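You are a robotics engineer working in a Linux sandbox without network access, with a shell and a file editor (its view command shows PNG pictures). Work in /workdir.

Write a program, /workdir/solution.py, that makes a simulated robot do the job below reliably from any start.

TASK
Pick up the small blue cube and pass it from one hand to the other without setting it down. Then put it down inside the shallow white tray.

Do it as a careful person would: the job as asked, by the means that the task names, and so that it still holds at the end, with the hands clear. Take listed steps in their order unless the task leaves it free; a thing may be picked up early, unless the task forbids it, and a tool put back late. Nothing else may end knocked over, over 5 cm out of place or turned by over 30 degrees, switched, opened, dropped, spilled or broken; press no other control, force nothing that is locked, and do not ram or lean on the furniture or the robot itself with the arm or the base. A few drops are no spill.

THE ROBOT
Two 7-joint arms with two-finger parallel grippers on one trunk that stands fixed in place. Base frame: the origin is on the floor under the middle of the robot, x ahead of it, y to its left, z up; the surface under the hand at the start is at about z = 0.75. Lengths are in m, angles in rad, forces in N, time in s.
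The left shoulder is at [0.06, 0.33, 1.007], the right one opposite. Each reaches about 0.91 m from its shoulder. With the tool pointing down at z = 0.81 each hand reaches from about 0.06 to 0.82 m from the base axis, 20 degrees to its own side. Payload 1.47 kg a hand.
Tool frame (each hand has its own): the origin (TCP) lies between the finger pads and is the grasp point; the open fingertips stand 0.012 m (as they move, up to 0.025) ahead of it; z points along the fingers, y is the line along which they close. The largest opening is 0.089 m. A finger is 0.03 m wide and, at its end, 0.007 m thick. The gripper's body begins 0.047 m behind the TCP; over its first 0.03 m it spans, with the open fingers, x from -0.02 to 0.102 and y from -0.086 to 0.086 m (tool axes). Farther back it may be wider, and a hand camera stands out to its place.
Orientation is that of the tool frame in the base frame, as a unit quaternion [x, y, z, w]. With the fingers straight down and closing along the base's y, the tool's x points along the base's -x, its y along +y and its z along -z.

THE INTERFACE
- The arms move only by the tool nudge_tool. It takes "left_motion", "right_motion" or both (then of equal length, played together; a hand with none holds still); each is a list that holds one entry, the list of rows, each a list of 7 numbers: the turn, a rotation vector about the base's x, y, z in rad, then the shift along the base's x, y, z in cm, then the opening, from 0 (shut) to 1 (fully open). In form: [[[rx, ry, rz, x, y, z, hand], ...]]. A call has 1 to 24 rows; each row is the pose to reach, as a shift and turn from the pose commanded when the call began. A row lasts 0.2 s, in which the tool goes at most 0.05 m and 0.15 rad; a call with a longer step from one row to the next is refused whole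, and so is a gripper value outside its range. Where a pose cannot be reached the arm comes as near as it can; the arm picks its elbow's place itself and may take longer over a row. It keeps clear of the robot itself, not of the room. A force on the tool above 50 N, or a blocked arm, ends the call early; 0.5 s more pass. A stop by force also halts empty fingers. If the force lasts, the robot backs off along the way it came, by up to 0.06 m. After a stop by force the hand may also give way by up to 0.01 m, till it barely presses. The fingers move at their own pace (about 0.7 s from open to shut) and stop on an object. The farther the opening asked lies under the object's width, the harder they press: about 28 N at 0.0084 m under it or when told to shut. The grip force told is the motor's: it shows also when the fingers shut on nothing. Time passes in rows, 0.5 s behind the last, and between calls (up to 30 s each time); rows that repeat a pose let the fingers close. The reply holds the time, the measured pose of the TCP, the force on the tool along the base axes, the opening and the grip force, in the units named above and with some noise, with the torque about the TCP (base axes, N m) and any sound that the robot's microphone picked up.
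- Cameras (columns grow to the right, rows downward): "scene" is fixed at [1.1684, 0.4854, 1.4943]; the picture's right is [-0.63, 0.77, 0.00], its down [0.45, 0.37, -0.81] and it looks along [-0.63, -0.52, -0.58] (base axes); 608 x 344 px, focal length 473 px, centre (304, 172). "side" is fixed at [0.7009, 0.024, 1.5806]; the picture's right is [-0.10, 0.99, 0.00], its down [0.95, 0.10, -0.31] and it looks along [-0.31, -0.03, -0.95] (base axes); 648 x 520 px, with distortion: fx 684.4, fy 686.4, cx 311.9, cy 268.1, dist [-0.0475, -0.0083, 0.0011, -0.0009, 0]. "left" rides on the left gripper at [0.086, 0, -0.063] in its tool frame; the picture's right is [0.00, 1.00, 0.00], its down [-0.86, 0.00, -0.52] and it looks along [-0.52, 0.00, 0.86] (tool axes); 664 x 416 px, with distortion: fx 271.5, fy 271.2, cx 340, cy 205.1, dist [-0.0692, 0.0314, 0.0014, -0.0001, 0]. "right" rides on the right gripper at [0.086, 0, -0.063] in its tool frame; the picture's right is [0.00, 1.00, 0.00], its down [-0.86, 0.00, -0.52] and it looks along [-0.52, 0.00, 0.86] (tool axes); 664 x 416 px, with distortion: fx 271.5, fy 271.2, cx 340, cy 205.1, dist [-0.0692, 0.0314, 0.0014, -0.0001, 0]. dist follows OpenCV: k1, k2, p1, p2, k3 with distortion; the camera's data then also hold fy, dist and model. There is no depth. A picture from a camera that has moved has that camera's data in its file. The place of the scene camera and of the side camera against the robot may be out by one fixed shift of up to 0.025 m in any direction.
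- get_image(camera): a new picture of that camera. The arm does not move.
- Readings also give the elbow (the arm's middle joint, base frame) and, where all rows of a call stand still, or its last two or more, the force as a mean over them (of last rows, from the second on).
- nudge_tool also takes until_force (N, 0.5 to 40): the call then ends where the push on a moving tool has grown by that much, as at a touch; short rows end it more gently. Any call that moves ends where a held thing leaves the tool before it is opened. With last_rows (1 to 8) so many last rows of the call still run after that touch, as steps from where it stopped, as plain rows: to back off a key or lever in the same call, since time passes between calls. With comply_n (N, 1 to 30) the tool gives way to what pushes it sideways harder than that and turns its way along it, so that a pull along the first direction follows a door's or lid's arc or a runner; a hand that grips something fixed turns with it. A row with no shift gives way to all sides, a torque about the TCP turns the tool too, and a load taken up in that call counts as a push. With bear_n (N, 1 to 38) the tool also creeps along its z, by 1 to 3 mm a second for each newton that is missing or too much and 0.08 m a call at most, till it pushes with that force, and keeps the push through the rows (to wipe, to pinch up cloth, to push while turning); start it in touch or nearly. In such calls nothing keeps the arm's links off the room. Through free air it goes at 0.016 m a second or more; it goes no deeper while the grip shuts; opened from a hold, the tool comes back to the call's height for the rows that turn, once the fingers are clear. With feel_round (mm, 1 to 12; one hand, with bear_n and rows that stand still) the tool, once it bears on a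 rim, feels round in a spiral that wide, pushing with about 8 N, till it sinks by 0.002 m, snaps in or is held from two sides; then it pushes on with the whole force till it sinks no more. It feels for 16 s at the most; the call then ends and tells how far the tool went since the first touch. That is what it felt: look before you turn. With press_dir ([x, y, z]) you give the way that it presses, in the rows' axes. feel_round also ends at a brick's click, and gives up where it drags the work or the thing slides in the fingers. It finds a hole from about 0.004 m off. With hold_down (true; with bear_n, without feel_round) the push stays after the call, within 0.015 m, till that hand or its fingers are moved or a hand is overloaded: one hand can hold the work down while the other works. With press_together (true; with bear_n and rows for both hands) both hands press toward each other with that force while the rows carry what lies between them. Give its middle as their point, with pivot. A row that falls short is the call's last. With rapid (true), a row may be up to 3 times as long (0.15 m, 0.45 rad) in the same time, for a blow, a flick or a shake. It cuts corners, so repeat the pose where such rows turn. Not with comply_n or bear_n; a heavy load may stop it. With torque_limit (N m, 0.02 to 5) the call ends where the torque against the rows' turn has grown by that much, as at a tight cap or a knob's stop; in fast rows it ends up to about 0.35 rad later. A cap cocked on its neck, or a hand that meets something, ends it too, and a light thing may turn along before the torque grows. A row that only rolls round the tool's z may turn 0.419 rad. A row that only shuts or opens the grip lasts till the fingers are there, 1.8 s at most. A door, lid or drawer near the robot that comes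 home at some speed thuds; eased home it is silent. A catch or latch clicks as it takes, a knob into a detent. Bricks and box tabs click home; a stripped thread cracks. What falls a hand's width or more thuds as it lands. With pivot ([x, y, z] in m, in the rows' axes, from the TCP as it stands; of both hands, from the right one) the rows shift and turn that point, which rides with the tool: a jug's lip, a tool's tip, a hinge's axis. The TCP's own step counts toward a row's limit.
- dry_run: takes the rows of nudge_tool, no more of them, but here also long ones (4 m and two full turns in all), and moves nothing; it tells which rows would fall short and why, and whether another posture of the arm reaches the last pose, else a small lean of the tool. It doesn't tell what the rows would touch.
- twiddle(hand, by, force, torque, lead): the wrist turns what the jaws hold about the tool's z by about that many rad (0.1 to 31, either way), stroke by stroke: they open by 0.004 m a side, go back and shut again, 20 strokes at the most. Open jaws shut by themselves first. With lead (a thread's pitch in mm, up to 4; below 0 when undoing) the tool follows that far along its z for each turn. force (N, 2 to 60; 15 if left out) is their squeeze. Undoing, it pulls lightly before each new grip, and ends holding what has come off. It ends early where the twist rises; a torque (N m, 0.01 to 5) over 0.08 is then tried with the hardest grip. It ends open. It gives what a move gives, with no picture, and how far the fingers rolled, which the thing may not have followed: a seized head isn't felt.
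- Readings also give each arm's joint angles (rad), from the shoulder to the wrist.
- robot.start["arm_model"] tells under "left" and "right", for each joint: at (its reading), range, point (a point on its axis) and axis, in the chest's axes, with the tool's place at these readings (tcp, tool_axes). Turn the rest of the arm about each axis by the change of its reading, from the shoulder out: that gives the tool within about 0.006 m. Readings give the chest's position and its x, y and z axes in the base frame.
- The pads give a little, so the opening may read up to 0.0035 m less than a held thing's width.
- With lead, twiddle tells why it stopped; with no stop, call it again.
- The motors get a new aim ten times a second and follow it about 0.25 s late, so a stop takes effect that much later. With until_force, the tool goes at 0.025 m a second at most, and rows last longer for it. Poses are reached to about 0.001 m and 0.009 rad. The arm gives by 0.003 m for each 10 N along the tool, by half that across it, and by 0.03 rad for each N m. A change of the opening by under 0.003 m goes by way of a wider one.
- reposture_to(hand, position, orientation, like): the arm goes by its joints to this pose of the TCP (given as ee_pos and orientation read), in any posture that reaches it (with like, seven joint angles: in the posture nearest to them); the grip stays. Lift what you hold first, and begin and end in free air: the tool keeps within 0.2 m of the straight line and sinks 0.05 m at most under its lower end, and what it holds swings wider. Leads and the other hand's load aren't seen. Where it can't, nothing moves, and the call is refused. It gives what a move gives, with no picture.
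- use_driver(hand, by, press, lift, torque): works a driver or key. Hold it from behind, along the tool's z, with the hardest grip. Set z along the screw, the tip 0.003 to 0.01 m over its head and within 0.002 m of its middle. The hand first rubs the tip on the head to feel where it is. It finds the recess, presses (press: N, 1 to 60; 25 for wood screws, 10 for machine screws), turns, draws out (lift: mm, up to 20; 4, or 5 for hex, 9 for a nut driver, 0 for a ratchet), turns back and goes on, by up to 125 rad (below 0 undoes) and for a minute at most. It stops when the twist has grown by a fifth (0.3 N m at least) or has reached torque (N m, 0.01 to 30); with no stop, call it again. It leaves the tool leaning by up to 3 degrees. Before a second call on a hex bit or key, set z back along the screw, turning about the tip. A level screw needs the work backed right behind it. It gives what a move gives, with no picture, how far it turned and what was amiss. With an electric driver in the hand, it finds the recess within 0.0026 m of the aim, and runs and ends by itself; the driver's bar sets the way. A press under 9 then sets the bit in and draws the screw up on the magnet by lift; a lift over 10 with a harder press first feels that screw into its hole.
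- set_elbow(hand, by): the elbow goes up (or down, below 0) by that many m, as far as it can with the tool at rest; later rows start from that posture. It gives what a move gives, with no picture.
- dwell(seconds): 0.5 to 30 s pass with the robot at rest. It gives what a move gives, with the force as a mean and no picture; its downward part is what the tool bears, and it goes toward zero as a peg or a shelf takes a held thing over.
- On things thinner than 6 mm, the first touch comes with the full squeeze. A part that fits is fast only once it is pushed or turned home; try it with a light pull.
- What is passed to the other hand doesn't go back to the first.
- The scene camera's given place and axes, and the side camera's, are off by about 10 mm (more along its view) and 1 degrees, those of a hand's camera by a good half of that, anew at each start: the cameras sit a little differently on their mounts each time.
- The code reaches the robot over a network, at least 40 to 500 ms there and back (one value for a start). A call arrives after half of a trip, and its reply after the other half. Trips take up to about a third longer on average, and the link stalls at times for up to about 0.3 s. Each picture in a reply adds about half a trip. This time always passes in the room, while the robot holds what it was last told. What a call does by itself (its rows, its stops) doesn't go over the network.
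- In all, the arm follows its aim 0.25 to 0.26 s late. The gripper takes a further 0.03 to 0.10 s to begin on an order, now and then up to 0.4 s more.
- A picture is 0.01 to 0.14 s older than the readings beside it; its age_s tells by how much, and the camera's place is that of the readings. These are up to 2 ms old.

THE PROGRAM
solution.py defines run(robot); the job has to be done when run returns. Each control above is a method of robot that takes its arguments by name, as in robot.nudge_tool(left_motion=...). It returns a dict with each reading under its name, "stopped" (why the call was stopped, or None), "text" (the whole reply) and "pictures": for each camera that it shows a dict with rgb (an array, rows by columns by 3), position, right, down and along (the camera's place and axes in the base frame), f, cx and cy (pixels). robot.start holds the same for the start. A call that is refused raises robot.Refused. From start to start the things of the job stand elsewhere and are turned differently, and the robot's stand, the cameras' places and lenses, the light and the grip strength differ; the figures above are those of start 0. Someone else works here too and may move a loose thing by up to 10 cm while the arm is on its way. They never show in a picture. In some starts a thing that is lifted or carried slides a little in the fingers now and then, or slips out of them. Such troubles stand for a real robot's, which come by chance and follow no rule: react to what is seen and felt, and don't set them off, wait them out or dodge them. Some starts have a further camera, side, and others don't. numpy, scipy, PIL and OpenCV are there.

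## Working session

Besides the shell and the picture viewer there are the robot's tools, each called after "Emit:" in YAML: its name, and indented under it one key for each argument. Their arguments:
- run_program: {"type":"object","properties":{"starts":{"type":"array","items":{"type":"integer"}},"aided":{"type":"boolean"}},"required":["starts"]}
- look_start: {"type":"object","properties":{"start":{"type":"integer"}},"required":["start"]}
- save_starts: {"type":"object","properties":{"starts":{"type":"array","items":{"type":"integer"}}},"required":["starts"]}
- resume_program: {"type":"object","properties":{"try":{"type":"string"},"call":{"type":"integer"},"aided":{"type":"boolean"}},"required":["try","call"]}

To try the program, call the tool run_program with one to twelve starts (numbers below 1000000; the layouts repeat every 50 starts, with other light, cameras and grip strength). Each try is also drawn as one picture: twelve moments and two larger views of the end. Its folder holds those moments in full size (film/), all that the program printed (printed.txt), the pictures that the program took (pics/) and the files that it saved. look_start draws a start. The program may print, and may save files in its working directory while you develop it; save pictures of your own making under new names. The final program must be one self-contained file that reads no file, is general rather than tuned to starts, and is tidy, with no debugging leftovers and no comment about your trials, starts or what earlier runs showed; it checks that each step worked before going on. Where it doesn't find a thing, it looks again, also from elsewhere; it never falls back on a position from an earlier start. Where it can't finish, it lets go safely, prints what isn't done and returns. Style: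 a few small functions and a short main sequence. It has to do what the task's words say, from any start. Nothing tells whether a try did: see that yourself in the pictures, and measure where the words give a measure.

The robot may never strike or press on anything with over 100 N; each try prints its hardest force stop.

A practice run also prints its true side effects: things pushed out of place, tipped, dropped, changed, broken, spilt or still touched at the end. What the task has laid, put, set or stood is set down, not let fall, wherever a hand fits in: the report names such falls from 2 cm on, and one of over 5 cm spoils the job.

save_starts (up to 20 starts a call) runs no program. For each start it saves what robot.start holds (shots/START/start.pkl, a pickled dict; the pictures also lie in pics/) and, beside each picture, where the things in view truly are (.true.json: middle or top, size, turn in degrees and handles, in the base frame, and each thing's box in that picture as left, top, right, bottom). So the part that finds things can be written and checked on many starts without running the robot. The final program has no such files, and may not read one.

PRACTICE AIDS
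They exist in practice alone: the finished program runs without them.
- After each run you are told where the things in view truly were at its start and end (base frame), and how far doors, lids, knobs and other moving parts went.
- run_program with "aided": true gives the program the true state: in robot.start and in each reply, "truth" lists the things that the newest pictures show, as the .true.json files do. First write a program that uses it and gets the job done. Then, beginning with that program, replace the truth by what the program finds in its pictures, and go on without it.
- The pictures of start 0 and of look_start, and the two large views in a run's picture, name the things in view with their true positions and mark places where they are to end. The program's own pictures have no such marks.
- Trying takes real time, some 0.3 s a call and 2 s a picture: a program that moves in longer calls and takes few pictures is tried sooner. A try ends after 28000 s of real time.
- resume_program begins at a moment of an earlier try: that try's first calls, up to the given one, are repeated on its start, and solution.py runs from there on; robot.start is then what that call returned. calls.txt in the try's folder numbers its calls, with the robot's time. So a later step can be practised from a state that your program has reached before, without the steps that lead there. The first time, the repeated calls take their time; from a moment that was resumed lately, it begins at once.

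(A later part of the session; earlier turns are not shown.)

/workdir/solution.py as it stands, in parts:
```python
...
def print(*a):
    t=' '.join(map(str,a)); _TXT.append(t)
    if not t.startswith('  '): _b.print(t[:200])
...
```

Emit:
run_program:
  starts: [10,27]
  aided: true

```text
start 10: the program ran to its end; ended at 78 s after 47 calls; force stops 0; side effects: none; picture: runs/012_start10/film.png
truly, at the start (base frame, m): small blue cube middle [0.823, 0.256, 0.773], turned 88.0 degrees; cube tray top [0.67, -0.14, 0.752], turned -94.0 degrees; cube tray middle [0.67, -0.14, 0.76], turned -90.0 degrees; navy ribbon plug middle [0.703, 0.511, 0.768], turned -89.0 degrees; laptop space key middle [0.687, 0.792, 0.768], slid to -0.0 (shut 0.0, open 0.001)
truly, at the end (base frame, m): small blue cube middle [0.666, -0.14, 0.774], turned -179.0 degrees; cube tray top [0.67, -0.14, 0.752], turned -94.0 degrees; cube tray middle [0.67, -0.14, 0.76], turned -90.0 degrees; white ribbon connector middle [0.696, 0.383, 0.753], turned -85.0 degrees; four-way jumper plug middle [0.845, -0.02, 0.751], turned -121.0 degrees; white jumper ribbon middle [0.698, 0.458, 0.771]; purple jumper ribbon middle [0.726, 0.472, 0.774]; purple ribbon connector middle [0.766, 0.443, 0.753], turned -8.0 degrees; wired breadboard middle [0.741, 0.488, 0.756], turned -89.0 degrees; short capacitor middle [0.742, 0.502, 0.768], turned -89.0 degrees; medium capacitor middle [0.752, 0.51, 0.769], turned -89.0 degrees; mini screwdriver middle [0.761, 0.181, 0.756], turned -106.0 degrees; green craft mat middle [0.772, 0.464, 0.751], turned -89.0 degrees; rainbow jumper ribbon middle [0.796, 0.466, 0.778]; navy jumper ribbon middle [0.78, 0.509, 0.792]; grey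 jumper wire middle [0.764, 0.528, 0.792]
truly, parts that move: laptop space key slides from 0 (shut) to 1 (open) mm: -0 at the start, -0 to -0 on the way, -0 at the end; parts scale tare button slides from 0 (shut) to 2 (open) mm: -0 at the start, -0 to -0 on the way, -0 at the end; coarse current knob turns from 0 (shut) to 270 (open) degrees: 27 at the start, 27 to 27 on the way, 27 at the end; fine current knob turns from 0 (shut) to 270 (open) degrees: 185 at the start, 185 to 185 on the way, 185 at the end; fine voltage knob turns from 0 (shut) to 270 (open) degrees: 94.5 at the start, 94.5 to 94.5 on the way, 94.5 at the end
scenario nofixed
Done: the cube was passed and stands in the tray.
cpu 5.6

start 27: the program ran to its end; ended at 70 s after 47 calls; force stops 0; side effects: none; picture: runs/012_start27/film.png
truly, at the start (base frame, m): small blue cube middle [0.801, 0.103, 0.772], turned 121.0 degrees; cube tray top [0.67, -0.09, 0.752], turned -94.0 degrees; cube tray middle [0.67, -0.09, 0.76], turned -90.0 degrees; mini screwdriver middle [0.761, 0.231, 0.756], turned -106.0 degrees; near silicone mat middle [0.768, 0.213, 0.752], turned -88.0 degrees
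truly, at the end (base frame, m): small blue cube middle [0.667, -0.09, 0.774], turned 90.0 degrees; cube tray top [0.67, -0.09, 0.752], turned -94.0 degrees; cube tray middle [0.67, -0.09, 0.76], turned -90.0 degrees; four-way jumper plug middle [0.845, 0.03, 0.751], turned -121.0 degrees; jumper pin middle [0.873, 0.011, 0.751], turned -86.0 degrees; jumper pin middle [0.866, 0.026, 0.751], turned -101.0 degrees; mini screwdriver middle [0.761, 0.231, 0.756], turned -106.0 degrees; purple jumper ribbon middle [0.726, 0.522, 0.774]; near silicone mat middle [0.768, 0.213, 0.752], turned -88.0 degrees; white jumper wire middle [0.921, 0.079, 0.753]; spare ribbon cable middle [0.915, 0.088, 0.753]; black jumper wire middle [0.923, 0.08, 0.753]; small cube middle [0.88, -0.325, 0.77], turned -82.0 degrees; wired breadboard middle [0.741, 0.538, 0.756], turned -89.0 degrees; green craft mat middle [0.772, 0.514, 0.751], turned -89.0 degrees; rainbow jumper ribbon middle [0.796, 0.516, 0.778]
truly, parts that move: parts scale tare button slides from 0 (shut) to 2 (open) mm: -0 at the start, -0 to -0 on the way, -0 at the end
scenario nofixed
Done: the cube was passed and stands in the tray.
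cpu 6.5
```

```bash
cd /workdir && cp core.py solution.py && python3 - <<'EOF'
import ast,re
s=open('solution.py').read(); t=ast.parse(s)
names=[n.name for n in ast.walk(t) if isinstance(n,(ast.FunctionDef,ast.ClassDef))]+[x.id for n in t.body if isinstance(n,ast.Assign) for x in n.targets]+[a.asname or a.name for n in t.body if isinstance(n,(ast.Import,ast.ImportFrom)) for a in n.names]
print('unused',[n for n in names if len(re.findall(r'\b'+n+r'\b',s))<2]); print(len(s.splitlines()),max(map(len,s.splitlines())), re.findall(r'truth|open\(|pickle',s))
EOF
sed -n '1,30p;/^# -* the steps/,$p' solution.py
```

```text
unused ['run']
467 113 []
"""Pick up the blue cube, pass it to the other hand and set it down in the white tray.

Poses are 4 x 4 matrices in the base frame. Like the tool's, a thing's z axis points down.
"""
import itertools
from collections import namedtuple

import cv2
import numpy as np
from scipy.ndimage import binary_fill_holes, map_coordinates
from scipy.optimize import minimize
from scipy.spatial.transform import Rotation

TABLE_Z = 0.75
FLOOR_Z = TABLE_Z + 0.002      # top of a mat or of the tray's floor
SHOULDER = np.array([0.06, 0.33])
REACH = 0.93
HOME = (0.54, 0.33, 0.94)      # of the left hand; the right one's places are mirrored
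HOME_JOINTS = [0.0, 0.0, 0.0, 2.3, 0.0, 0.6, 0.0]
LOOKOUTS = ((0.64, 0.12, 0.98), (0.46, 0.10, 0.98), (0.60, 0.40, 0.98))
WAYPOINT = (0.56, 0.16, 0.92)  # passing here upright keeps the giver's elbow up
MEETING = (0.50, 0.02, 0.92)   # where the cube changes hands
PICK_OFFSET = 0.014            # TCP this far short of the cube's middle: leaning fingers clear the table
RIM_OFFSET = 0.023             # the same, to clear the tray's rim
TAKE_OFFSET = 0.008            # the same for the taker: upright fingers clear the tray's floor
HOVER = 0.165                  # from this far back the held cube does not hide the tray
TRIES = 6


class Failed(Exception):
# ---------------------------------------------------------------- the steps

def search(hand, thing):
    """Look with the hand's camera and the fixed ones, from here and then from other places."""
    cameras = [None] + [name for name in ("side", "scene") if name in hand.robot.start["pictures"]]
    for lookout in (None, *LOOKOUTS):
        if lookout:
            hand.move(leaned(upright(*lookout * hand.mirror), 30))
        for camera in cameras:
            found = detect(hand.view(camera), thing)
            if found is not None:
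                return found
    raise Failed(f"the {thing.name} was not found")


def plan(hand, target, grasp, leans):
    """The quarter turn of the target and the first lean at which the hand reaches it, with some to spare."""
    outward = (target[:3, 3] - [*SHOULDER, 0] * hand.mirror) * [1, 1, 0]
    outward /= np.linalg.norm(outward)
    choices = [turned for turned in quarter_turns(target, outward) if turned[:3, 0] @ outward > 0.5]
    for lean, turned in itertools.product(leans, choices):
        beyond = pose(0.015 * outward) @ leaned(turned, lean) @ grasp
        if hand.can_reach(backed_off(beyond, HOVER), beyond):
            return turned, lean
    raise Failed(f"the {hand.name} hand does not reach {target[:2, 3].round(2)}")


def pick_up(hand, tray):
    """Hover over the cube till it is seen where it was expected, then take it by its upper part."""
    cube = search(hand, CUBE)
    for _ in range(TRIES):
        by_tray = is_inside(cube, tray, -0.05)
        grasp = pose((0, 0, -RIM_OFFSET if by_tray else -PICK_OFFSET))
        planned, lean = plan(hand, cube, grasp, (0, 15, 30) if by_tray else (30, 40, 15, 50))
        hand.move(backed_off(leaned(planned, lean) @ grasp, 0.08))
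        cube = quarter_turns(search(hand, CUBE), planned[:3, 0])[0]
        if is_near(cube, planned, 0.01, 0.15):
            break
    else:
        raise Failed("the cube does not stay in one place")
    hand.move(leaned(cube, lean) @ grasp, gently=True)
    seen = track(hand.view(), CUBE, cube)
    if not is_near(seen, cube, 0.008, 0.2):
        raise Failed("the cube has moved")
    hand.take(seen)
    hand.move(raised(backed_off(hand.pose, 0.04), 0.05))
    hand.check_hold()


def offer(giver):
    """Hold the cube out sideways; returns its pose, with x pointing from its free end to the giver."""
    side = giver.mirror[1]
    lean = np.arctan2(giver.grasp[0, 2], giver.grasp[2, 2])   # the two hands share it
    sideways = pose(MEETING * giver.mirror, (0, 0, -side * lean / 2)) @ pose(turn=(-side * np.pi / 2, 0, 0))
    giver.move(upright(*WAYPOINT * giver.mirror))
    giver.move(sideways @ upright(0, 0, 0) @ giver.grasp)
    giver.check_hold()
    return upright(*(giver.pose @ np.linalg.inv(giver.grasp))[:3, 3], side * (np.pi - lean) / 2)


def pass_cube(giver, taker, tray):
    """The hands meet face to face; the taker grips the two sides that the giver leaves free."""
    if not giver.holding:
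        pick_up(giver, tray)
    cube = offer(giver)
    taker.move(backed_off(leaned(cube, 90), 0.15))
    for distance in (0.07, TAKE_OFFSET):
        taker.move(backed_off(leaned(cube, 90), distance), gently=distance < 0.05)
        cube = track(taker.view(), CUBE, cube)
    taker.move(backed_off(leaned(cube, 90), TAKE_OFFSET), gently=True)
    giver.check_hold()
    taker.take(leaned(cube, 90))
    giver.set_opening(1.0)
    taker.check_hold()


def set_down(hand, depth):
    """Lower the cube, by the depth at most, till it touches; then let go and rise."""
    touched = hand.travel(raised(hand.pose, -depth), 0.002, until_force=3)
    hand.check_hold()
    if not touched:
        raise Failed("the cube did not touch down")
    hand.set_opening(0.7)
    hand.move(backed_off(hand.pose, 0.11))
    hand.set_opening(1.0)


def aim_at(hand, tray):
    """The tool's pose that stands the held cube in the middle of the tray."""
    spot, lean = plan(hand, raised(tray, CUBE.rest_z - TRAY.rest_z), hand.grasp, (0, 10, 20, 30))
    return leaned(spot, lean) @ hand.grasp


def put_in_tray(hand, tray):
    """Hover over the tray till it is seen where it was expected, set the cube down and look at it."""
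    if not hand.holding:
        hand.withdraw()
        tray = search(hand, TRAY)
        pick_up(hand, tray)
    for _ in range(TRIES):
        hand.move(backed_off(aim_at(hand, tray), HOVER))
        hand.measure_slide()
        expected, tray = tray, search(hand, TRAY)
        if is_inside(expected, tray, 0.025):
            break
    else:
        raise Failed("the tray does not stay in one place")
    hand.move(raised(aim_at(hand, tray), 0.035))
    if not is_inside(tray, track(hand.view(), TRAY, tray), 0.04):
        raise Failed("the tray has moved")
    set_down(hand, 0.046)
    if not is_inside(search(hand, CUBE), search(hand, TRAY), 0.028):
        raise Failed("the cube is not inside the tray")


def attempt(hands, step, *arguments):
    """Do a step; where it fails, draw the hands back and begin it again."""
    for _ in range(TRIES):
        try:
            return step(*arguments)
        except Failed as problem:
            print(f"{step.__name__}: {problem}")
            for hand in hands:
                hand.withdraw()
                hand.reset_posture()
    raise Failed(f"{step.__name__} did not work in {TRIES} tries")


def let_go(hand):
    """Set a cube that is still held down on the table under the hand's home."""
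    try:
        hand.withdraw()
        if hand.holding:
            hand.move(upright(*hand.home[:2, 3], CUBE.rest_z + 0.05) @ hand.grasp, gently=True)
            set_down(hand, 0.07)
    except (Failed, hand.robot.Refused) as problem:
        print(f"While letting go: {problem}")


def run(robot):
    readings = dict(robot.start)
    left, right = Hand(robot, "left", readings), Hand(robot, "right", readings)
    to_do = "the cube was neither passed nor put in the tray"
    try:
        for hand in (right, left):
            hand.reset_posture()
            hand.calibrate()
        tray = attempt([right], search, right, TRAY)
        right.withdraw()
        cube = attempt([left], search, left, CUBE)
        giver, taker = (left, right) if cube[1, 3] > tray[1, 3] else (right, left)
        taker.withdraw()
        attempt([taker, giver], pass_cube, giver, taker, tray)
        to_do = "the cube was passed, but not put in the tray"
        giver.withdraw()
        attempt([taker], put_in_tray, taker, tray)
        print("Done: the cube was passed and stands in the tray.")
    except (Failed, robot.Refused) as problem:
        print(f"Not done: {to_do} ({problem}).")
        for hand in (right, left):
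            let_go(hand)
```

Emit:
run_program:
  starts: [35,36,37,38,39,40,41,42]
  aided: false

```text
start 35: the program ran to its end; ended at 58 s after 40 calls; force stops 0; side effects: none; picture: runs/013_start35/film.png
truly, at the start (base frame, m): small blue cube middle [0.649, 0.063, 0.772], turned -102.0 degrees; cube tray top [0.62, -0.14, 0.752], turned -94.0 degrees; cube tray middle [0.62, -0.14, 0.76], turned -90.0 degrees; mini screwdriver middle [0.711, 0.181, 0.756], turned -106.0 degrees; white ribbon connector middle [0.646, 0.383, 0.753], turned -85.0 degrees; near silicone mat middle [0.718, 0.163, 0.752], turned -88.0 degrees; white jumper ribbon middle [0.648, 0.458, 0.771]; purple jumper ribbon middle [0.676, 0.472, 0.774]
truly, at the end (base frame, m): small blue cube middle [0.617, -0.141, 0.774], turned 0.0 degrees; cube tray top [0.62, -0.14, 0.752], turned -94.0 degrees; cube tray middle [0.62, -0.14, 0.76], turned -90.0 degrees; white ribbon connector middle [0.646, 0.383, 0.753], turned -85.0 degrees; white jumper ribbon middle [0.648, 0.458, 0.771]; purple jumper ribbon middle [0.676, 0.472, 0.774]; four-way jumper plug middle [0.795, -0.02, 0.751], turned -121.0 degrees; purple ribbon connector middle [0.716, 0.443, 0.753], turned -8.0 degrees; wired breadboard middle [0.691, 0.488, 0.756], turned -89.0 degrees; short capacitor middle [0.692, 0.502, 0.768], turned -89.0 degrees; green craft mat middle [0.722, 0.464, 0.751], turned -89.0 degrees; rainbow jumper ribbon middle [0.746, 0.466, 0.778]; medium capacitor middle [0.702, 0.51, 0.769], turned -89.0 degrees; mini screwdriver middle [0.711, 0.181, 0.756], turned -106.0 degrees; navy jumper ribbon middle [0.73, 0.509, 0.792]; grey jumper wire middle [0.714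, 0.528, 0.792]
truly, parts that move: parts scale tare button slides from 0 (shut) to 2 (open) mm: -0 at the start, -0 to -0 on the way, -0 at the end
Done: the cube was passed and stands in the tray.

start 36: the program ran to its end; ended at 67 s after 46 calls; force stops 0; side effects: none; picture: runs/013_start36/film.png
truly, at the start (base frame, m): small blue cube middle [0.723, 0.04, 0.772], turned -3.0 degrees; cube tray top [0.67, -0.19, 0.752], turned -94.0 degrees; cube tray middle [0.67, -0.19, 0.76], turned -90.0 degrees; mini screwdriver middle [0.76, 0.131, 0.756], turned -106.0 degrees; white ribbon connector middle [0.696, 0.334, 0.753], turned -85.0 degrees; near silicone mat middle [0.768, 0.113, 0.752], turned -88.0 degrees
truly, at the end (base frame, m): small blue cube middle [0.67, -0.189, 0.774], turned -90.0 degrees; cube tray top [0.67, -0.19, 0.752], turned -94.0 degrees; cube tray middle [0.67, -0.19, 0.76], turned -90.0 degrees; white ribbon connector middle [0.696, 0.334, 0.753], turned -85.0 degrees; white jumper ribbon middle [0.698, 0.409, 0.771]; four-way jumper plug middle [0.845, -0.07, 0.751], turned -121.0 degrees; purple jumper ribbon middle [0.726, 0.422, 0.774]; short capacitor middle [0.742, 0.453, 0.768], turned -89.0 degrees; wired breadboard middle [0.741, 0.438, 0.756], turned -89.0 degrees; purple ribbon connector middle [0.766, 0.393, 0.753], turned -8.0 degrees; medium capacitor middle [0.752, 0.461, 0.769], turned -89.0 degrees; grey jumper wire middle [0.764, 0.478, 0.792]; navy jumper ribbon middle [0.78, 0.459, 0.792]; green craft mat middle [0.772, 0.414, 0.751], turned -89.0 degrees; rainbow jumper ribbon middle [0.796, 0.417, 0.778]; tall capacitor middle [0.779, 0.454, 0.774], turned -89.0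 degrees
truly, parts that move: parts scale tare button slides from 0 (shut) to 2 (open) mm: -0 at the start, -0 to -0 on the way, -0 at the end
Done: the cube was passed and stands in the tray.

start 37: the program ran to its end; ended at 77 s after 40 calls; force stops 0; side effects: none; picture: runs/013_start37/film.png
truly, at the start (base frame, m): small blue cube middle [0.594, 0.098, 0.772], turned 86.0 degrees; cube tray top [0.57, -0.14, 0.752], turned -94.0 degrees; cube tray middle [0.57, -0.14, 0.76], turned -90.0 degrees; mini screwdriver middle [0.661, 0.181, 0.756], turned -106.0 degrees; near silicone mat middle [0.668, 0.163, 0.752], turned -88.0 degrees; white ribbon connector middle [0.596, 0.383, 0.753], turned -85.0 degrees; white jumper ribbon middle [0.598, 0.458, 0.771]; purple jumper ribbon middle [0.626, 0.472, 0.774]; four-way jumper plug middle [0.745, -0.02, 0.751], turned -121.0 degrees; purple ribbon connector middle [0.666, 0.443, 0.753], turned -8.0 degrees
truly, at the end (base frame, m): small blue cube middle [0.572, -0.142, 0.774], turned 180.0 degrees; cube tray top [0.57, -0.14, 0.752], turned -94.0 degrees; cube tray middle [0.57, -0.14, 0.76], turned -90.0 degrees; white ribbon connector middle [0.596, 0.383, 0.753], turned -85.0 degrees; white jumper ribbon middle [0.598, 0.458, 0.771]; purple jumper ribbon middle [0.626, 0.472, 0.774]; purple ribbon connector middle [0.666, 0.443, 0.753], turned -8.0 degrees; four-way jumper plug middle [0.745, -0.02, 0.751], turned -121.0 degrees; wired breadboard middle [0.641, 0.488, 0.756], turned -89.0 degrees; rainbow jumper ribbon middle [0.696, 0.466, 0.778]; short capacitor middle [0.642, 0.502, 0.768], turned -89.0 degrees; green craft mat middle [0.672, 0.464, 0.751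], turned -89.0 degrees; mini screwdriver middle [0.661, 0.181, 0.756], turned -106.0 degrees; navy jumper ribbon middle [0.68, 0.509, 0.792]; medium capacitor middle [0.652, 0.51, 0.769], turned -89.0 degrees; violet jumper ribbon middle [0.693, 0.494, 0.784]
truly, parts that move: parts scale tare button slides from 0 (shut) to 2 (open) mm: -0 at the start, -0 to -0 on the way, -0 at the end
Done: the cube was passed and stands in the tray.

start 38: the program ran to its end; ended at 60 s after 43 calls; force stops 0; side effects: none; picture: runs/013_start38/film.png
truly, at the start (base frame, m): small blue cube middle [0.829, 0.124, 0.773], turned -129.0 degrees; cube tray top [0.67, -0.19, 0.752], turned -94.0 degrees; cube tray middle [0.67, -0.19, 0.76], turned -90.0 degrees; white ribbon connector middle [0.696, 0.333, 0.753], turned -85.0 degrees; white jumper ribbon middle [0.698, 0.408, 0.771]; mini screwdriver middle [0.761, 0.131, 0.756], turned -106.0 degrees
truly, at the end (base frame, m): small blue cube middle [0.666, -0.192, 0.774], turned 0.0 degrees; cube tray top [0.67, -0.19, 0.752], turned -94.0 degrees; cube tray middle [0.67, -0.19, 0.76], turned -90.0 degrees; white ribbon connector middle [0.696, 0.333, 0.753], turned -85.0 degrees; white jumper ribbon middle [0.698, 0.408, 0.771]; four-way jumper plug middle [0.845, -0.07, 0.751], turned -121.0 degrees; purple jumper ribbon middle [0.726, 0.422, 0.774]; jumper pin middle [0.873, -0.089, 0.751], turned -86.0 degrees; short capacitor middle [0.742, 0.452, 0.768], turned -89.0 degrees; wired breadboard middle [0.741, 0.438, 0.756], turned -89.0 degrees; purple ribbon connector middle [0.766, 0.393, 0.753], turned -8.0 degrees; medium capacitor middle [0.752, 0.46, 0.769], turned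 -89.0 degrees; grey jumper wire middle [0.764, 0.478, 0.792]; navy jumper ribbon middle [0.78, 0.459, 0.792]; green craft mat middle [0.772, 0.414, 0.751], turned -89.0 degrees; tall capacitor middle [0.779, 0.454, 0.774], turned -89.0 degrees
truly, parts that move: parts scale tare button slides from 0 (shut) to 2 (open) mm: -0 at the start, -0 to -0 on the way, -0 at the end
Done: the cube was passed and stands in the tray.

start 39: the program ran to its end; ended at 59 s after 45 calls; force stops 0; side effects: none; picture: runs/013_start39/film.png
truly, at the start (base frame, m): small blue cube middle [0.726, 0.23, 0.773], turned 176.0 degrees; cube tray top [0.57, -0.14, 0.752], turned -94.0 degrees; cube tray middle [0.57, -0.14, 0.76], turned -90.0 degrees; four-way jumper plug middle [0.745, -0.02, 0.751], turned -121.0 degrees; jumper pin middle [0.773, -0.039, 0.751], turned -86.0 degrees; small cube middle [0.78, -0.375, 0.77], turned -82.0 degrees; jumper pin middle [0.766, -0.024, 0.751], turned -101.0 degrees; small cube middle [0.795, -0.445, 0.77], turned -104.0 degrees; small cube middle [0.86, -0.39, 0.77], turned -59.0 degrees; white jumper wire middle [0.821, 0.029, 0.753]; black jumper wire middle [0.823, 0.03, 0.753]; spare ribbon cable middle [0.815, 0.038, 0.753]; marker pen middle [0.93, -0.26, 0.759], turned -65.0 degrees; jumper socket middle [0.906, 0.027, 0.754], turned -34.0 degrees; white ribbon connector middle [0.596, 0.383, 0.753], turned -85.0 degrees; mini screwdriver middle [0.661, 0.181, 0.756], turned -106.0 degrees
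truly, at the end (base frame, m): small blue cube middle [0.567, -0.139, 0.774], turned 90.0 degrees; cube tray top [0.57, -0.14, 0.752], turned -94.0 degrees; cube tray middle [0.57, -0.14, 0.76], turned -90.0 degrees; white ribbon connector middle [0.596, 0.383, 0.753], turned -85.0 degrees; white jumper ribbon middle [0.598, 0.458, 0.771]; purple jumper ribbon middle [0.626, 0.472, 0.774]; purple ribbon connector middle [0.666, 0.443, 0.753], turned -8.0 degrees; four-way jumper plug middle [0.745, -0.02, 0.751], turned -121.0 degrees; wired breadboard middle [0.641, 0.488, 0.756], turned -89.0 degrees; green craft mat middle [0.672, 0.464, 0.751], turned -89.0 degrees; jumper pin middle [0.773, -0.039, 0.751], turned -86.0 degrees; mini screwdriver middle [0.661, 0.181, 0.756], turned -106.0 degrees; jumper pin middle [0.766, -0.024, 0.751], turned -101.0 degrees; near silicone mat middle [0.669, 0.163, 0.752], turned -88.0 degrees; violet ribbon connector middle [0.768, 0.422, 0.754], turned -65.0 degrees; white jumper wire middle [0.821, 0.029, 0.753]
truly, parts that move: parts scale tare button slides from 0 (shut) to 2 (open) mm: -0 at the start, -0 to -0 on the way, -0 at the end; coarse current knob turns from 0 (shut) to 270 (open) degrees: 27 at the start, 27 to 27 on the way, 27 at the end; fine current knob turns from 0 (shut) to 270 (open) degrees: 185 at the start, 185 to 185 on the way, 185 at the end
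Done: the cube was passed and stands in the tray.

start 40: the program ran to its end; ended at 65 s after 45 calls; force stops 0; side effects: none; picture: runs/013_start40/film.png
truly, at the start (base frame, m): small blue cube middle [0.658, -0.013, 0.772], turned 130.0 degrees; cube tray top [0.62, -0.19, 0.752], turned -94.0 degrees; cube tray middle [0.62, -0.19, 0.76], turned -90.0 degrees; mini screwdriver middle [0.711, 0.131, 0.756], turned -106.0 degrees; near silicone mat middle [0.718, 0.113, 0.752], turned -88.0 degrees; white ribbon connector middle [0.646, 0.333, 0.753], turned -85.0 degrees; small cube middle [0.83, -0.425, 0.77], turned -82.0 degrees
truly, at the end (base frame, m): small blue cube middle [0.621, -0.191, 0.774], turned 91.0 degrees; cube tray top [0.62, -0.19, 0.752], turned -94.0 degrees; cube tray middle [0.62, -0.19, 0.76], turned -90.0 degrees; white ribbon connector middle [0.646, 0.333, 0.753], turned -85.0 degrees; white jumper ribbon middle [0.648, 0.408, 0.771]; purple jumper ribbon middle [0.676, 0.422, 0.774]; four-way jumper plug middle [0.795, -0.07, 0.751], turned -121.0 degrees; wired breadboard middle [0.691, 0.438, 0.756], turned -89.0 degrees; purple ribbon connector middle [0.716, 0.393, 0.753], turned -8.0 degrees; jumper pin middle [0.823, -0.089, 0.751], turned -86.0 degrees; jumper pin middle [0.816, -0.074, 0.751], turned -101.0 degrees; green craft mat middle [0.722, 0.414, 0.751], turned -89.0 degrees; mini screwdriver middle [0.711, 0.131, 0.756], turned -106.0 degrees; white jumper wire middle [0.871, -0.021, 0.753]; spare ribbon cable middle [0.865, -0.012, 0.753]; black jumper wire middle [0.873, -0.02, 0.753]
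truly, parts that move: parts scale tare button slides from 0 (shut) to 2 (open) mm: -0 at the start, -0 to -0 on the way, -0 at the end
Done: the cube was passed and stands in the tray.

start 41: the program ran to its end; ended at 67 s after 43 calls; force stops 0; side effects: none; picture: runs/013_start41/film.png
truly, at the start (base frame, m): small blue cube middle [0.734, 0.219, 0.772], turned 23.0 degrees; cube tray top [0.67, -0.19, 0.752], turned -94.0 degrees; cube tray middle [0.67, -0.19, 0.76], turned -90.0 degrees; four-way jumper plug middle [0.845, -0.07, 0.751], turned -121.0 degrees; jumper pin middle [0.873, -0.089, 0.751], turned -86.0 degrees; mini screwdriver middle [0.76, 0.131, 0.756], turned -106.0 degrees; near silicone mat middle [0.768, 0.113, 0.752], turned -88.0 degrees; laptop alt key middle [0.658, 0.8, 0.768], slid to -0.0 (shut 0.0, open 0.001); laptop space key middle [0.687, 0.742, 0.768], slid to -0.0 (shut 0.0, open 0.001); laptop fn key middle [0.65, 0.817, 0.768], slid to -0.0 (shut 0.0, open 0.001)
truly, at the end (base frame, m): small blue cube middle [0.667, -0.191, 0.774], turned -89.0 degrees; cube tray top [0.67, -0.19, 0.752], turned -94.0 degrees; cube tray middle [0.67, -0.19, 0.76], turned -90.0 degrees; white ribbon connector middle [0.696, 0.334, 0.753], turned -85.0 degrees; white jumper ribbon middle [0.698, 0.409, 0.771]; four-way jumper plug middle [0.845, -0.07, 0.751], turned -121.0 degrees; purple jumper ribbon middle [0.726, 0.422, 0.774]; jumper pin middle [0.873, -0.089, 0.751], turned -86.0 degrees; short capacitor middle [0.742, 0.453, 0.768], turned -89.0 degrees; wired breadboard middle [0.741, 0.438, 0.756], turned -89.0 degrees; purple ribbon connector middle [0.766, 0.393, 0.753], turned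 -8.0 degrees; medium capacitor middle [0.752, 0.461, 0.769], turned -89.0 degrees; grey jumper wire middle [0.764, 0.478, 0.792]; navy jumper ribbon middle [0.78, 0.459, 0.792]; green craft mat middle [0.772, 0.414, 0.751], turned -89.0 degrees; tall capacitor middle [0.779, 0.454, 0.774], turned -89.0 degrees
truly, parts that move: laptop alt key slides from 0 (shut) to 1 (open) mm: -0 at the start, -0 to -0 on the way, -0 at the end; laptop space key slides from 0 (shut) to 1 (open) mm: -0 at the start, -0 to -0 on the way, -0 at the end; laptop fn key slides from 0 (shut) to 1 (open) mm: -0 at the start, -0 to -0 on the way, -0 at the end
Done: the cube was passed and stands in the tray.

start 42: the program ran to its end; ended at 63 s after 43 calls; force stops 0; side effects: none; picture: runs/013_start42/film.png
truly, at the start (base frame, m): small blue cube middle [0.659, 0.063, 0.772], turned 119.0 degrees; cube tray top [0.57, -0.14, 0.752], turned -94.0 degrees; cube tray middle [0.57, -0.14, 0.76], turned -90.0 degrees; mini screwdriver middle [0.661, 0.181, 0.756], turned -106.0 degrees; white ribbon connector middle [0.596, 0.383, 0.753], turned -85.0 degrees; near silicone mat middle [0.668, 0.163, 0.752], turned -88.0 degrees; white jumper ribbon middle [0.598, 0.458, 0.771]
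truly, at the end (base frame, m): small blue cube middle [0.569, -0.139, 0.774], turned 90.0 degrees; cube tray top [0.57, -0.14, 0.752], turned -94.0 degrees; cube tray middle [0.57, -0.14, 0.76], turned -90.0 degrees; white ribbon connector middle [0.596, 0.383, 0.753], turned -85.0 degrees; white jumper ribbon middle [0.598, 0.458, 0.771]; four-way jumper plug middle [0.745, -0.02, 0.751], turned -121.0 degrees; green craft mat middle [0.672, 0.464, 0.751], turned -89.0 degrees; jumper pin middle [0.773, -0.039, 0.751], turned -86.0 degrees; jumper pin middle [0.766, -0.024, 0.751], turned -101.0 degrees; mini screwdriver middle [0.661, 0.181, 0.756], turned -106.0 degrees; near silicone mat middle [0.668, 0.163, 0.752], turned -88.0 degrees; white jumper wire middle [0.821, 0.029, 0.753]; spare ribbon cable middle [0.815, 0.038, 0.753]; black jumper wire middle [0.823, 0.03, 0.753]; small cube middle [0.78, -0.375, 0.77], turned -82.0 degrees; small cube middle [0.795, -0.445, 0.77], turned -104.0 degrees
truly, parts that move: parts scale tare button slides from 0 (shut) to 2 (open) mm: -0 at the start, -0 to -0 on the way, -0 at the end
Done: the cube was passed and stands in the tray.
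```

Emit:
run_program:
  starts: [43,44,45,46,47,48,49]
  aided: false

```text
start 43: the program ran to its end; ended at 64 s after 45 calls; force stops 0; side effects: none; picture: runs/014_start43/film.png
truly, at the start (base frame, m): small blue cube middle [0.738, 0.22, 0.772], turned -38.0 degrees; cube tray top [0.62, -0.19, 0.752], turned -94.0 degrees; cube tray middle [0.62, -0.19, 0.76], turned -90.0 degrees; white ribbon connector middle [0.646, 0.333, 0.753], turned -85.0 degrees; white jumper ribbon middle [0.648, 0.408, 0.771]; purple jumper ribbon middle [0.676, 0.422, 0.774]
truly, at the end (base frame, m): small blue cube middle [0.619, -0.192, 0.774], turned -90.0 degrees; cube tray top [0.62, -0.19, 0.752], turned -94.0 degrees; cube tray middle [0.62, -0.19, 0.76], turned -90.0 degrees; white ribbon connector middle [0.646, 0.333, 0.753], turned -85.0 degrees; white jumper ribbon middle [0.648, 0.408, 0.771]; purple jumper ribbon middle [0.676, 0.422, 0.774]; four-way jumper plug middle [0.795, -0.07, 0.751], turned -121.0 degrees; wired breadboard middle [0.691, 0.438, 0.756], turned -89.0 degrees; purple ribbon connector middle [0.716, 0.393, 0.753], turned -8.0 degrees; jumper pin middle [0.823, -0.089, 0.751], turned -86.0 degrees; grey jumper wire middle [0.714, 0.478, 0.792]; navy jumper ribbon middle [0.73, 0.459, 0.792]; green craft mat middle [0.722, 0.414, 0.751], turned -89.0 degrees; rainbow jumper ribbon middle [0.746, 0.416, 0.778]; tall capacitor middle [0.729, 0.454, 0.774], turned -89.0 degrees; violet jumper ribbon middle [0.743, 0.444, 0.784]
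truly, parts that move: parts scale tare button slides from 0 (shut) to 2 (open) mm: -0 at the start, -0 to -0 on the way, -0 at the end; fine current knob turns from 0 (shut) to 270 (open) degrees: 185 at the start, 185 to 185 on the way, 185 at the end
Done: the cube was passed and stands in the tray.

start 44: the program ran to its end; ended at 57 s after 41 calls; force stops 0; side effects: none; picture: runs/014_start44/film.png
truly, at the start (base frame, m): small blue cube middle [0.658, 0.098, 0.772], turned -12.0 degrees; cube tray top [0.57, -0.14, 0.752], turned -94.0 degrees; cube tray middle [0.57, -0.14, 0.76], turned -90.0 degrees; mini screwdriver middle [0.661, 0.181, 0.756], turned -106.0 degrees; near silicone mat middle [0.668, 0.163, 0.752], turned -88.0 degrees; white ribbon connector middle [0.596, 0.383, 0.753], turned -85.0 degrees; white jumper ribbon middle [0.598, 0.458, 0.771]
truly, at the end (base frame, m): small blue cube middle [0.571, -0.139, 0.774], turned -90.0 degrees; cube tray top [0.57, -0.14, 0.752], turned -94.0 degrees; cube tray middle [0.57, -0.14, 0.76], turned -90.0 degrees; white jumper ribbon middle [0.598, 0.458, 0.771]; purple jumper ribbon middle [0.626, 0.472, 0.774]; four-way jumper plug middle [0.745, -0.02, 0.751], turned -121.0 degrees; wired breadboard middle [0.641, 0.488, 0.756], turned -89.0 degrees; rainbow jumper ribbon middle [0.696, 0.466, 0.778]; jumper pin middle [0.773, -0.039, 0.751], turned -86.0 degrees; jumper pin middle [0.766, -0.024, 0.751], turned -101.0 degrees; green craft mat middle [0.672, 0.464, 0.751], turned -89.0 degrees; navy jumper ribbon middle [0.68, 0.509, 0.792]; mini screwdriver middle [0.661, 0.181, 0.756], turned -106.0 degrees; violet jumper ribbon middle [0.693, 0.494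, 0.784]; grey jumper wire middle [0.664, 0.528, 0.792]; near silicone mat middle [0.668, 0.163, 0.752], turned -88.0 degrees
truly, parts that move: parts scale tare button slides from 0 (shut) to 2 (open) mm: -0 at the start, -0 to -0 on the way, -0 at the end
Done: the cube was passed and stands in the tray.

start 45: the program ran to its end; ended at 61 s after 45 calls; force stops 0; side effects: none; picture: runs/014_start45/film.png
truly, at the start (base frame, m): small blue cube middle [0.677, 0.045, 0.772], turned -47.0 degrees; cube tray top [0.62, -0.14, 0.752], turned -94.0 degrees; cube tray middle [0.62, -0.14, 0.76], turned -90.0 degrees; small cube middle [0.83, -0.375, 0.77], turned -82.0 degrees; small cube middle [0.845, -0.445, 0.77], turned -104.0 degrees; parts scale middle [0.675, -0.615, 0.759], turned -90.0 degrees; small cube middle [0.91, -0.39, 0.77], turned -59.0 degrees; four-way jumper plug middle [0.795, -0.02, 0.751], turned -121.0 degrees; parts scale tare button middle [0.589, -0.67, 0.769], slid to -0.0 (shut 0.0, open 0.002); small cube middle [0.925, -0.465, 0.77], turned -87.0 degrees
truly, at the end (base frame, m): small blue cube middle [0.619, -0.138, 0.774], turned -88.0 degrees; cube tray top [0.62, -0.14, 0.752], turned -94.0 degrees; cube tray middle [0.62, -0.14, 0.76], turned -90.0 degrees; white ribbon connector middle [0.646, 0.383, 0.753], turned -85.0 degrees; white jumper ribbon middle [0.648, 0.458, 0.771]; four-way jumper plug middle [0.795, -0.02, 0.751], turned -121.0 degrees; purple jumper ribbon middle [0.676, 0.472, 0.774]; purple ribbon connector middle [0.716, 0.443, 0.753], turned -8.0 degrees; wired breadboard middle [0.691, 0.488, 0.756], turned -89.0 degrees; short capacitor middle [0.692,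 0.502, 0.768], turned -89.0 degrees; green craft mat middle [0.722, 0.464, 0.751], turned -89.0 degrees; rainbow jumper ribbon middle [0.746, 0.466, 0.778]; medium capacitor middle [0.702, 0.51, 0.769], turned -89.0 degrees; mini screwdriver middle [0.71, 0.181, 0.756], turned -106.0 degrees; navy jumper ribbon middle [0.73, 0.509, 0.792]; grey jumper wire middle [0.714, 0.528, 0.792]
truly, parts that move: parts scale tare button slides from 0 (shut) to 2 (open) mm: -0 at the start, -0 to -0 on the way, -0 at the end
Done: the cube was passed and stands in the tray.

start 46: the program ran to its end; ended at 59 s after 45 calls; force stops 0; side effects: none; picture: runs/014_start46/film.png
truly, at the start (base frame, m): small blue cube middle [0.632, 0.038, 0.772], turned 75.0 degrees; cube tray top [0.57, -0.14, 0.752], turned -94.0 degrees; mini screwdriver middle [0.661, 0.181, 0.756], turned -106.0 degrees; near silicone mat middle [0.668, 0.163, 0.752], turned -88.0 degrees; white ribbon connector middle [0.596, 0.383, 0.753], turned -85.0 degrees; cube tray middle [0.57, -0.14, 0.76], turned -90.0 degrees; white jumper ribbon middle [0.598, 0.458, 0.771]; purple jumper ribbon middle [0.626, 0.472, 0.774]; purple ribbon connector middle [0.666, 0.443, 0.753], turned -8.0 degrees; violet ribbon plug middle [0.61, 0.506, 0.768], turned -89.0 degrees; navy ribbon plug middle [0.603, 0.511, 0.768], turned -89.0 degrees
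truly, at the end (base frame, m): small blue cube middle [0.571, -0.141, 0.774], turned -179.0 degrees; cube tray top [0.57, -0.14, 0.752], turned -94.0 degrees; cube tray middle [0.57, -0.14, 0.76], turned -90.0 degrees; white ribbon connector middle [0.596, 0.383, 0.753], turned -85.0 degrees; white jumper ribbon middle [0.598, 0.458, 0.771]; purple jumper ribbon middle [0.626, 0.472, 0.774]; four-way jumper plug middle [0.745, -0.02, 0.751], turned -121.0 degrees; green craft mat middle [0.672, 0.464, 0.751], turned -89.0 degrees; jumper pin middle [0.773, -0.039, 0.751], turned -86.0 degrees; jumper pin middle [0.766, -0.024, 0.751], turned -101.0 degrees; mini screwdriver middle [0.661, 0.181, 0.756], turned -106.0 degrees; near silicone mat middle [0.668, 0.163, 0.752], turned -88.0 degrees; white jumper wire middle [0.821, 0.029, 0.753]; spare ribbon cable middle [0.815, 0.038, 0.753]; black jumper wire middle [0.823, 0.03, 0.753]; small cube middle [0.78, -0.375, 0.77], turned -82.0 degrees
truly, parts that move: parts scale tare button slides from 0 (shut) to 2 (open) mm: -0 at the start, -0 to -0 on the way, -0 at the end
Done: the cube was passed and stands in the tray.

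start 47: the program ran to its end; ended at 60 s after 42 calls; force stops 0; side effects: none; picture: runs/014_start47/film.png
truly, at the start (base frame, m): small blue cube middle [0.782, 0.186, 0.773], turned -121.0 degrees; cube tray top [0.62, -0.19, 0.752], turned -94.0 degrees; cube tray middle [0.62, -0.19, 0.76], turned -90.0 degrees; white ribbon connector middle [0.646, 0.333, 0.753], turned -85.0 degrees; white jumper ribbon middle [0.648, 0.408, 0.771]; purple jumper ribbon middle [0.676, 0.422, 0.774]; mini screwdriver middle [0.711, 0.131, 0.756], turned -106.0 degrees; navy ribbon plug middle [0.653, 0.461, 0.768], turned -89.0 degrees; near silicone mat middle [0.718, 0.113, 0.752], turned -88.0 degrees; white ribbon plug middle [0.671, 0.459, 0.768], turned -89.0 degrees; four-way jumper plug middle [0.795, -0.07, 0.751], turned -121.0 degrees; purple ribbon connector middle [0.716, 0.393, 0.753], turned -8.0 degrees; short capacitor middle [0.692, 0.452, 0.768], turned -89.0 degrees; wired breadboard middle [0.691, 0.438, 0.756], turned -89.0 degrees; medium capacitor middle [0.702, 0.46, 0.769], turned -89.0 degrees; jumper pin middle [0.823, -0.089, 0.751], turned -86.0 degrees
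truly, at the end (base frame, m): small blue cube middle [0.618, -0.189, 0.774], turned 0.0 degrees; cube tray top [0.62, -0.19, 0.752], turned -94.0 degrees; cube tray middle [0.62, -0.19, 0.76], turned -90.0 degrees; white ribbon connector middle [0.646, 0.333, 0.753], turned -85.0 degrees; white jumper ribbon middle [0.648, 0.408, 0.771]; purple jumper ribbon middle [0.676, 0.422, 0.774]; four-way jumper plug middle [0.795, -0.07, 0.751], turned -121.0 degrees; short capacitor middle [0.692, 0.452, 0.768], turned -89.0 degrees; wired breadboard middle [0.691, 0.438, 0.756], turned -89.0 degrees; purple ribbon connector middle [0.716, 0.393, 0.753], turned -8.0 degrees; medium capacitor middle [0.702, 0.46, 0.769], turned -89.0 degrees; grey jumper wire middle [0.714, 0.478, 0.792]; navy jumper ribbon middle [0.73, 0.459, 0.792]; green craft mat middle [0.722, 0.414, 0.751], turned -89.0 degrees; rainbow jumper ribbon middle [0.746, 0.416, 0.778]; rainbow ribbon plug middle [0.715, 0.458, 0.768], turned -89.0 degrees
truly, parts that move: fine current knob turns from 0 (shut) to 270 (open) degrees: 185 at the start, 185 to 185 on the way, 185 at the end; parts scale tare button slides from 0 (shut) to 2 (open) mm: -0 at the start, -0 to -0 on the way, -0 at the end
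Done: the cube was passed and stands in the tray.

start 48: the program ran to its end; ended at 60 s after 41 calls; force stops 0; side effects: none; picture: runs/014_start48/film.png
truly, at the start (base frame, m): small blue cube middle [0.672, 0.149, 0.772], turned 160.0 degrees; cube tray top [0.57, -0.09, 0.752], turned -94.0 degrees; mini screwdriver middle [0.661, 0.231, 0.756], turned -106.0 degrees; near silicone mat middle [0.668, 0.213, 0.752], turned -88.0 degrees; cube tray middle [0.57, -0.09, 0.76], turned -90.0 degrees; white ribbon connector middle [0.596, 0.433, 0.753], turned -85.0 degrees; white jumper ribbon middle [0.598, 0.508, 0.771]; purple jumper ribbon middle [0.626, 0.522, 0.774]; purple ribbon connector middle [0.666, 0.493, 0.753], turned -8.0 degrees; four-way jumper plug middle [0.745, 0.03, 0.751], turned -121.0 degrees; rainbow jumper ribbon middle [0.696, 0.516, 0.778]; violet ribbon plug middle [0.61, 0.556, 0.768], turned -89.0 degrees; navy ribbon plug middle [0.603, 0.561, 0.768], turned -89.0 degrees; green craft mat middle [0.672, 0.514, 0.751], turned -89.0 degrees; jumper pin middle [0.766, 0.026, 0.751], turned -101.0 degrees; wired breadboard middle [0.641, 0.538, 0.756], turned -89.0 degrees
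truly, at the end (base frame, m): small blue cube middle [0.568, -0.091, 0.774], turned 90.0 degrees; cube tray top [0.57, -0.09, 0.752], turned -94.0 degrees; cube tray middle [0.57, -0.09, 0.76], turned -90.0 degrees; mini screwdriver middle [0.661, 0.231, 0.756], turned -106.0 degrees; white jumper ribbon middle [0.598, 0.508, 0.771]; four-way jumper plug middle [0.745, 0.03, 0.751], turned -121.0 degrees; near silicone mat middle [0.668, 0.213, 0.752], turned -88.0 degrees; purple jumper ribbon middle [0.626, 0.522, 0.774]; jumper pin middle [0.773, 0.011, 0.751], turned -86.0 degrees; jumper pin middle [0.766, 0.026, 0.751], turned -101.0 degrees; rainbow jumper ribbon middle [0.696, 0.516, 0.778]; green craft mat middle [0.672, 0.514, 0.751], turned -89.0 degrees; wired breadboard middle [0.641, 0.538, 0.756], turned -89.0 degrees; navy jumper ribbon middle [0.68, 0.559, 0.792]; violet jumper ribbon middle [0.694, 0.544, 0.784]; medium capacitor middle [0.652, 0.56, 0.769], turned -89.0 degrees
truly, parts that move: parts scale tare button slides from 0 (shut) to 2 (open) mm: -0 at the start, -0 to -0 on the way, -0 at the end
Done: the cube was passed and stands in the tray.

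start 49: the program ran to its end; ended at 60 s after 40 calls; force stops 0; side effects: none; picture: runs/014_start49/film.png
truly, at the start (base frame, m): small blue cube middle [0.642, 0.227, 0.772], turned 104.0 degrees; cube tray top [0.62, -0.14, 0.752], turned -94.0 degrees; cube tray middle [0.62, -0.14, 0.76], turned -90.0 degrees; mini screwdriver middle [0.711, 0.181, 0.756], turned -106.0 degrees; white ribbon connector middle [0.646, 0.383, 0.753], turned -85.0 degrees; near silicone mat middle [0.718, 0.163, 0.752], turned -88.0 degrees; white jumper ribbon middle [0.648, 0.458, 0.771]; purple jumper ribbon middle [0.676, 0.472, 0.774]; purple ribbon connector middle [0.716, 0.443, 0.753], turned -8.0 degrees; four-way jumper plug middle [0.795, -0.02, 0.751], turned -121.0 degrees; violet ribbon plug middle [0.66, 0.506, 0.768], turned -89.0 degrees; navy ribbon plug middle [0.653, 0.511, 0.768], turned -89.0 degrees; white ribbon plug middle [0.671, 0.509, 0.768], turned -89.0 degrees; wired breadboard middle [0.691, 0.488, 0.756], turned -89.0 degrees; short capacitor middle [0.692, 0.502, 0.768], turned -89.0 degrees; green craft mat middle [0.722, 0.464, 0.751], turned -89.0 degrees
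truly, at the end (base frame, m): small blue cube middle [0.619, -0.141, 0.774], turned 179.0 degrees; cube tray top [0.62, -0.14, 0.752], turned -94.0 degrees; cube tray middle [0.62, -0.14, 0.76], turned -90.0 degrees; white ribbon connector middle [0.646, 0.383, 0.753], turned -85.0 degrees; white jumper ribbon middle [0.648, 0.458, 0.771]; four-way jumper plug middle [0.795, -0.02, 0.751], turned -121.0 degrees; purple jumper ribbon middle [0.676, 0.472, 0.774]; jumper pin middle [0.823, -0.039, 0.751], turned -86.0 degrees; purple ribbon connector middle [0.716, 0.443, 0.753], turned -8.0 degrees; wired breadboard middle [0.691, 0.488, 0.756], turned -89.0 degrees; short capacitor middle [0.692, 0.502, 0.768], turned -89.0 degrees; green craft mat middle [0.722, 0.464, 0.751], turned -89.0 degrees; rainbow jumper ribbon middle [0.746, 0.466, 0.778]; medium capacitor middle [0.702, 0.51, 0.769], turned -89.0 degrees; mini screwdriver middle [0.711, 0.181, 0.756], turned -106.0 degrees; navy jumper ribbon middle [0.73, 0.509, 0.792]
truly, parts that move: parts scale tare button slides from 0 (shut) to 2 (open) mm: -0 at the start, -0 to -0 on the way, -0 at the end
Done: the cube was passed and stands in the tray.
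```

```bash
cd /workdir && ls runs/014_start43 runs/014_start43/film runs/014_start43/pics | paste -sd' '; cut -c1-200 runs/014_start43/calls.txt | sed -n 20,30p
```

```text
runs/014_start43: calls.txt film film.png pics printed.txt solution.py  runs/014_start43/film: 00_0s.png 01_8s.png 02_14s.png 03_20s.png 04_25s.png 05_33s.png 06_33s.png 07_39s.png 08_47s.png 09_53s.png 10_60s.png 11_64s.png  runs/014_start43/pics: 000_left.json 000_left.png 000_right.json 000_right.png 000_scene.json 000_scene.png 000_side.json 000_side.png 002_right.json 002_right.png 005_left.json 005_left.png 006_right.json 006_right.png 007_left.json 007_left.png 008_side.json 008_side.png 009_left.json 009_left.png 010_side.json 010_side.png 014_left.json 014_left.png 017_left.json 017_left.png 020_left.json 020_left.png 029_right.json 029_right.png 031_right.json 031_right.png 042_right.json 042_right.png 043_right.json 043_right.png 047_right.json 047_right.png 053_right.json 053_right.png 054_right.json 054_right.png
20 25.4 s nudge_tool
21 28.8 s nudge_tool
22 32.5 s nudge_tool
23 33.8 s nudge_tool
24 33.9 s get_image
25 37.4 s nudge_tool
26 37.5 s get_image
27 38.6 s nudge_tool
28 40.0 s nudge_tool
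29 41.3 s nudge_tool
30 41.5 s dry_run
```

```bash
cd /workdir && cmp core.py solution.py && wc -l solution.py && ls runs | tail -20 && ls runs/014_start43 runs/014_start43/film && cat runs/014_start43/printed.txt
```

```text
467 solution.py
011_start375
011_start427
011_start482
012_start10
012_start27
013_start35
013_start36
013_start37
013_start38
013_start39
013_start40
013_start41
013_start42
014_start43
014_start44
014_start45
014_start46
014_start47
014_start48
014_start49
runs/014_start43:
calls.txt
film
film.png
pics
printed.txt
solution.py

runs/014_start43/film:
00_0s.png
01_8s.png
02_14s.png
03_20s.png
04_25s.png
05_33s.png
06_33s.png
07_39s.png
08_47s.png
09_53s.png
10_60s.png
11_64s.png
Done: the cube was passed and stands in the tray.
```

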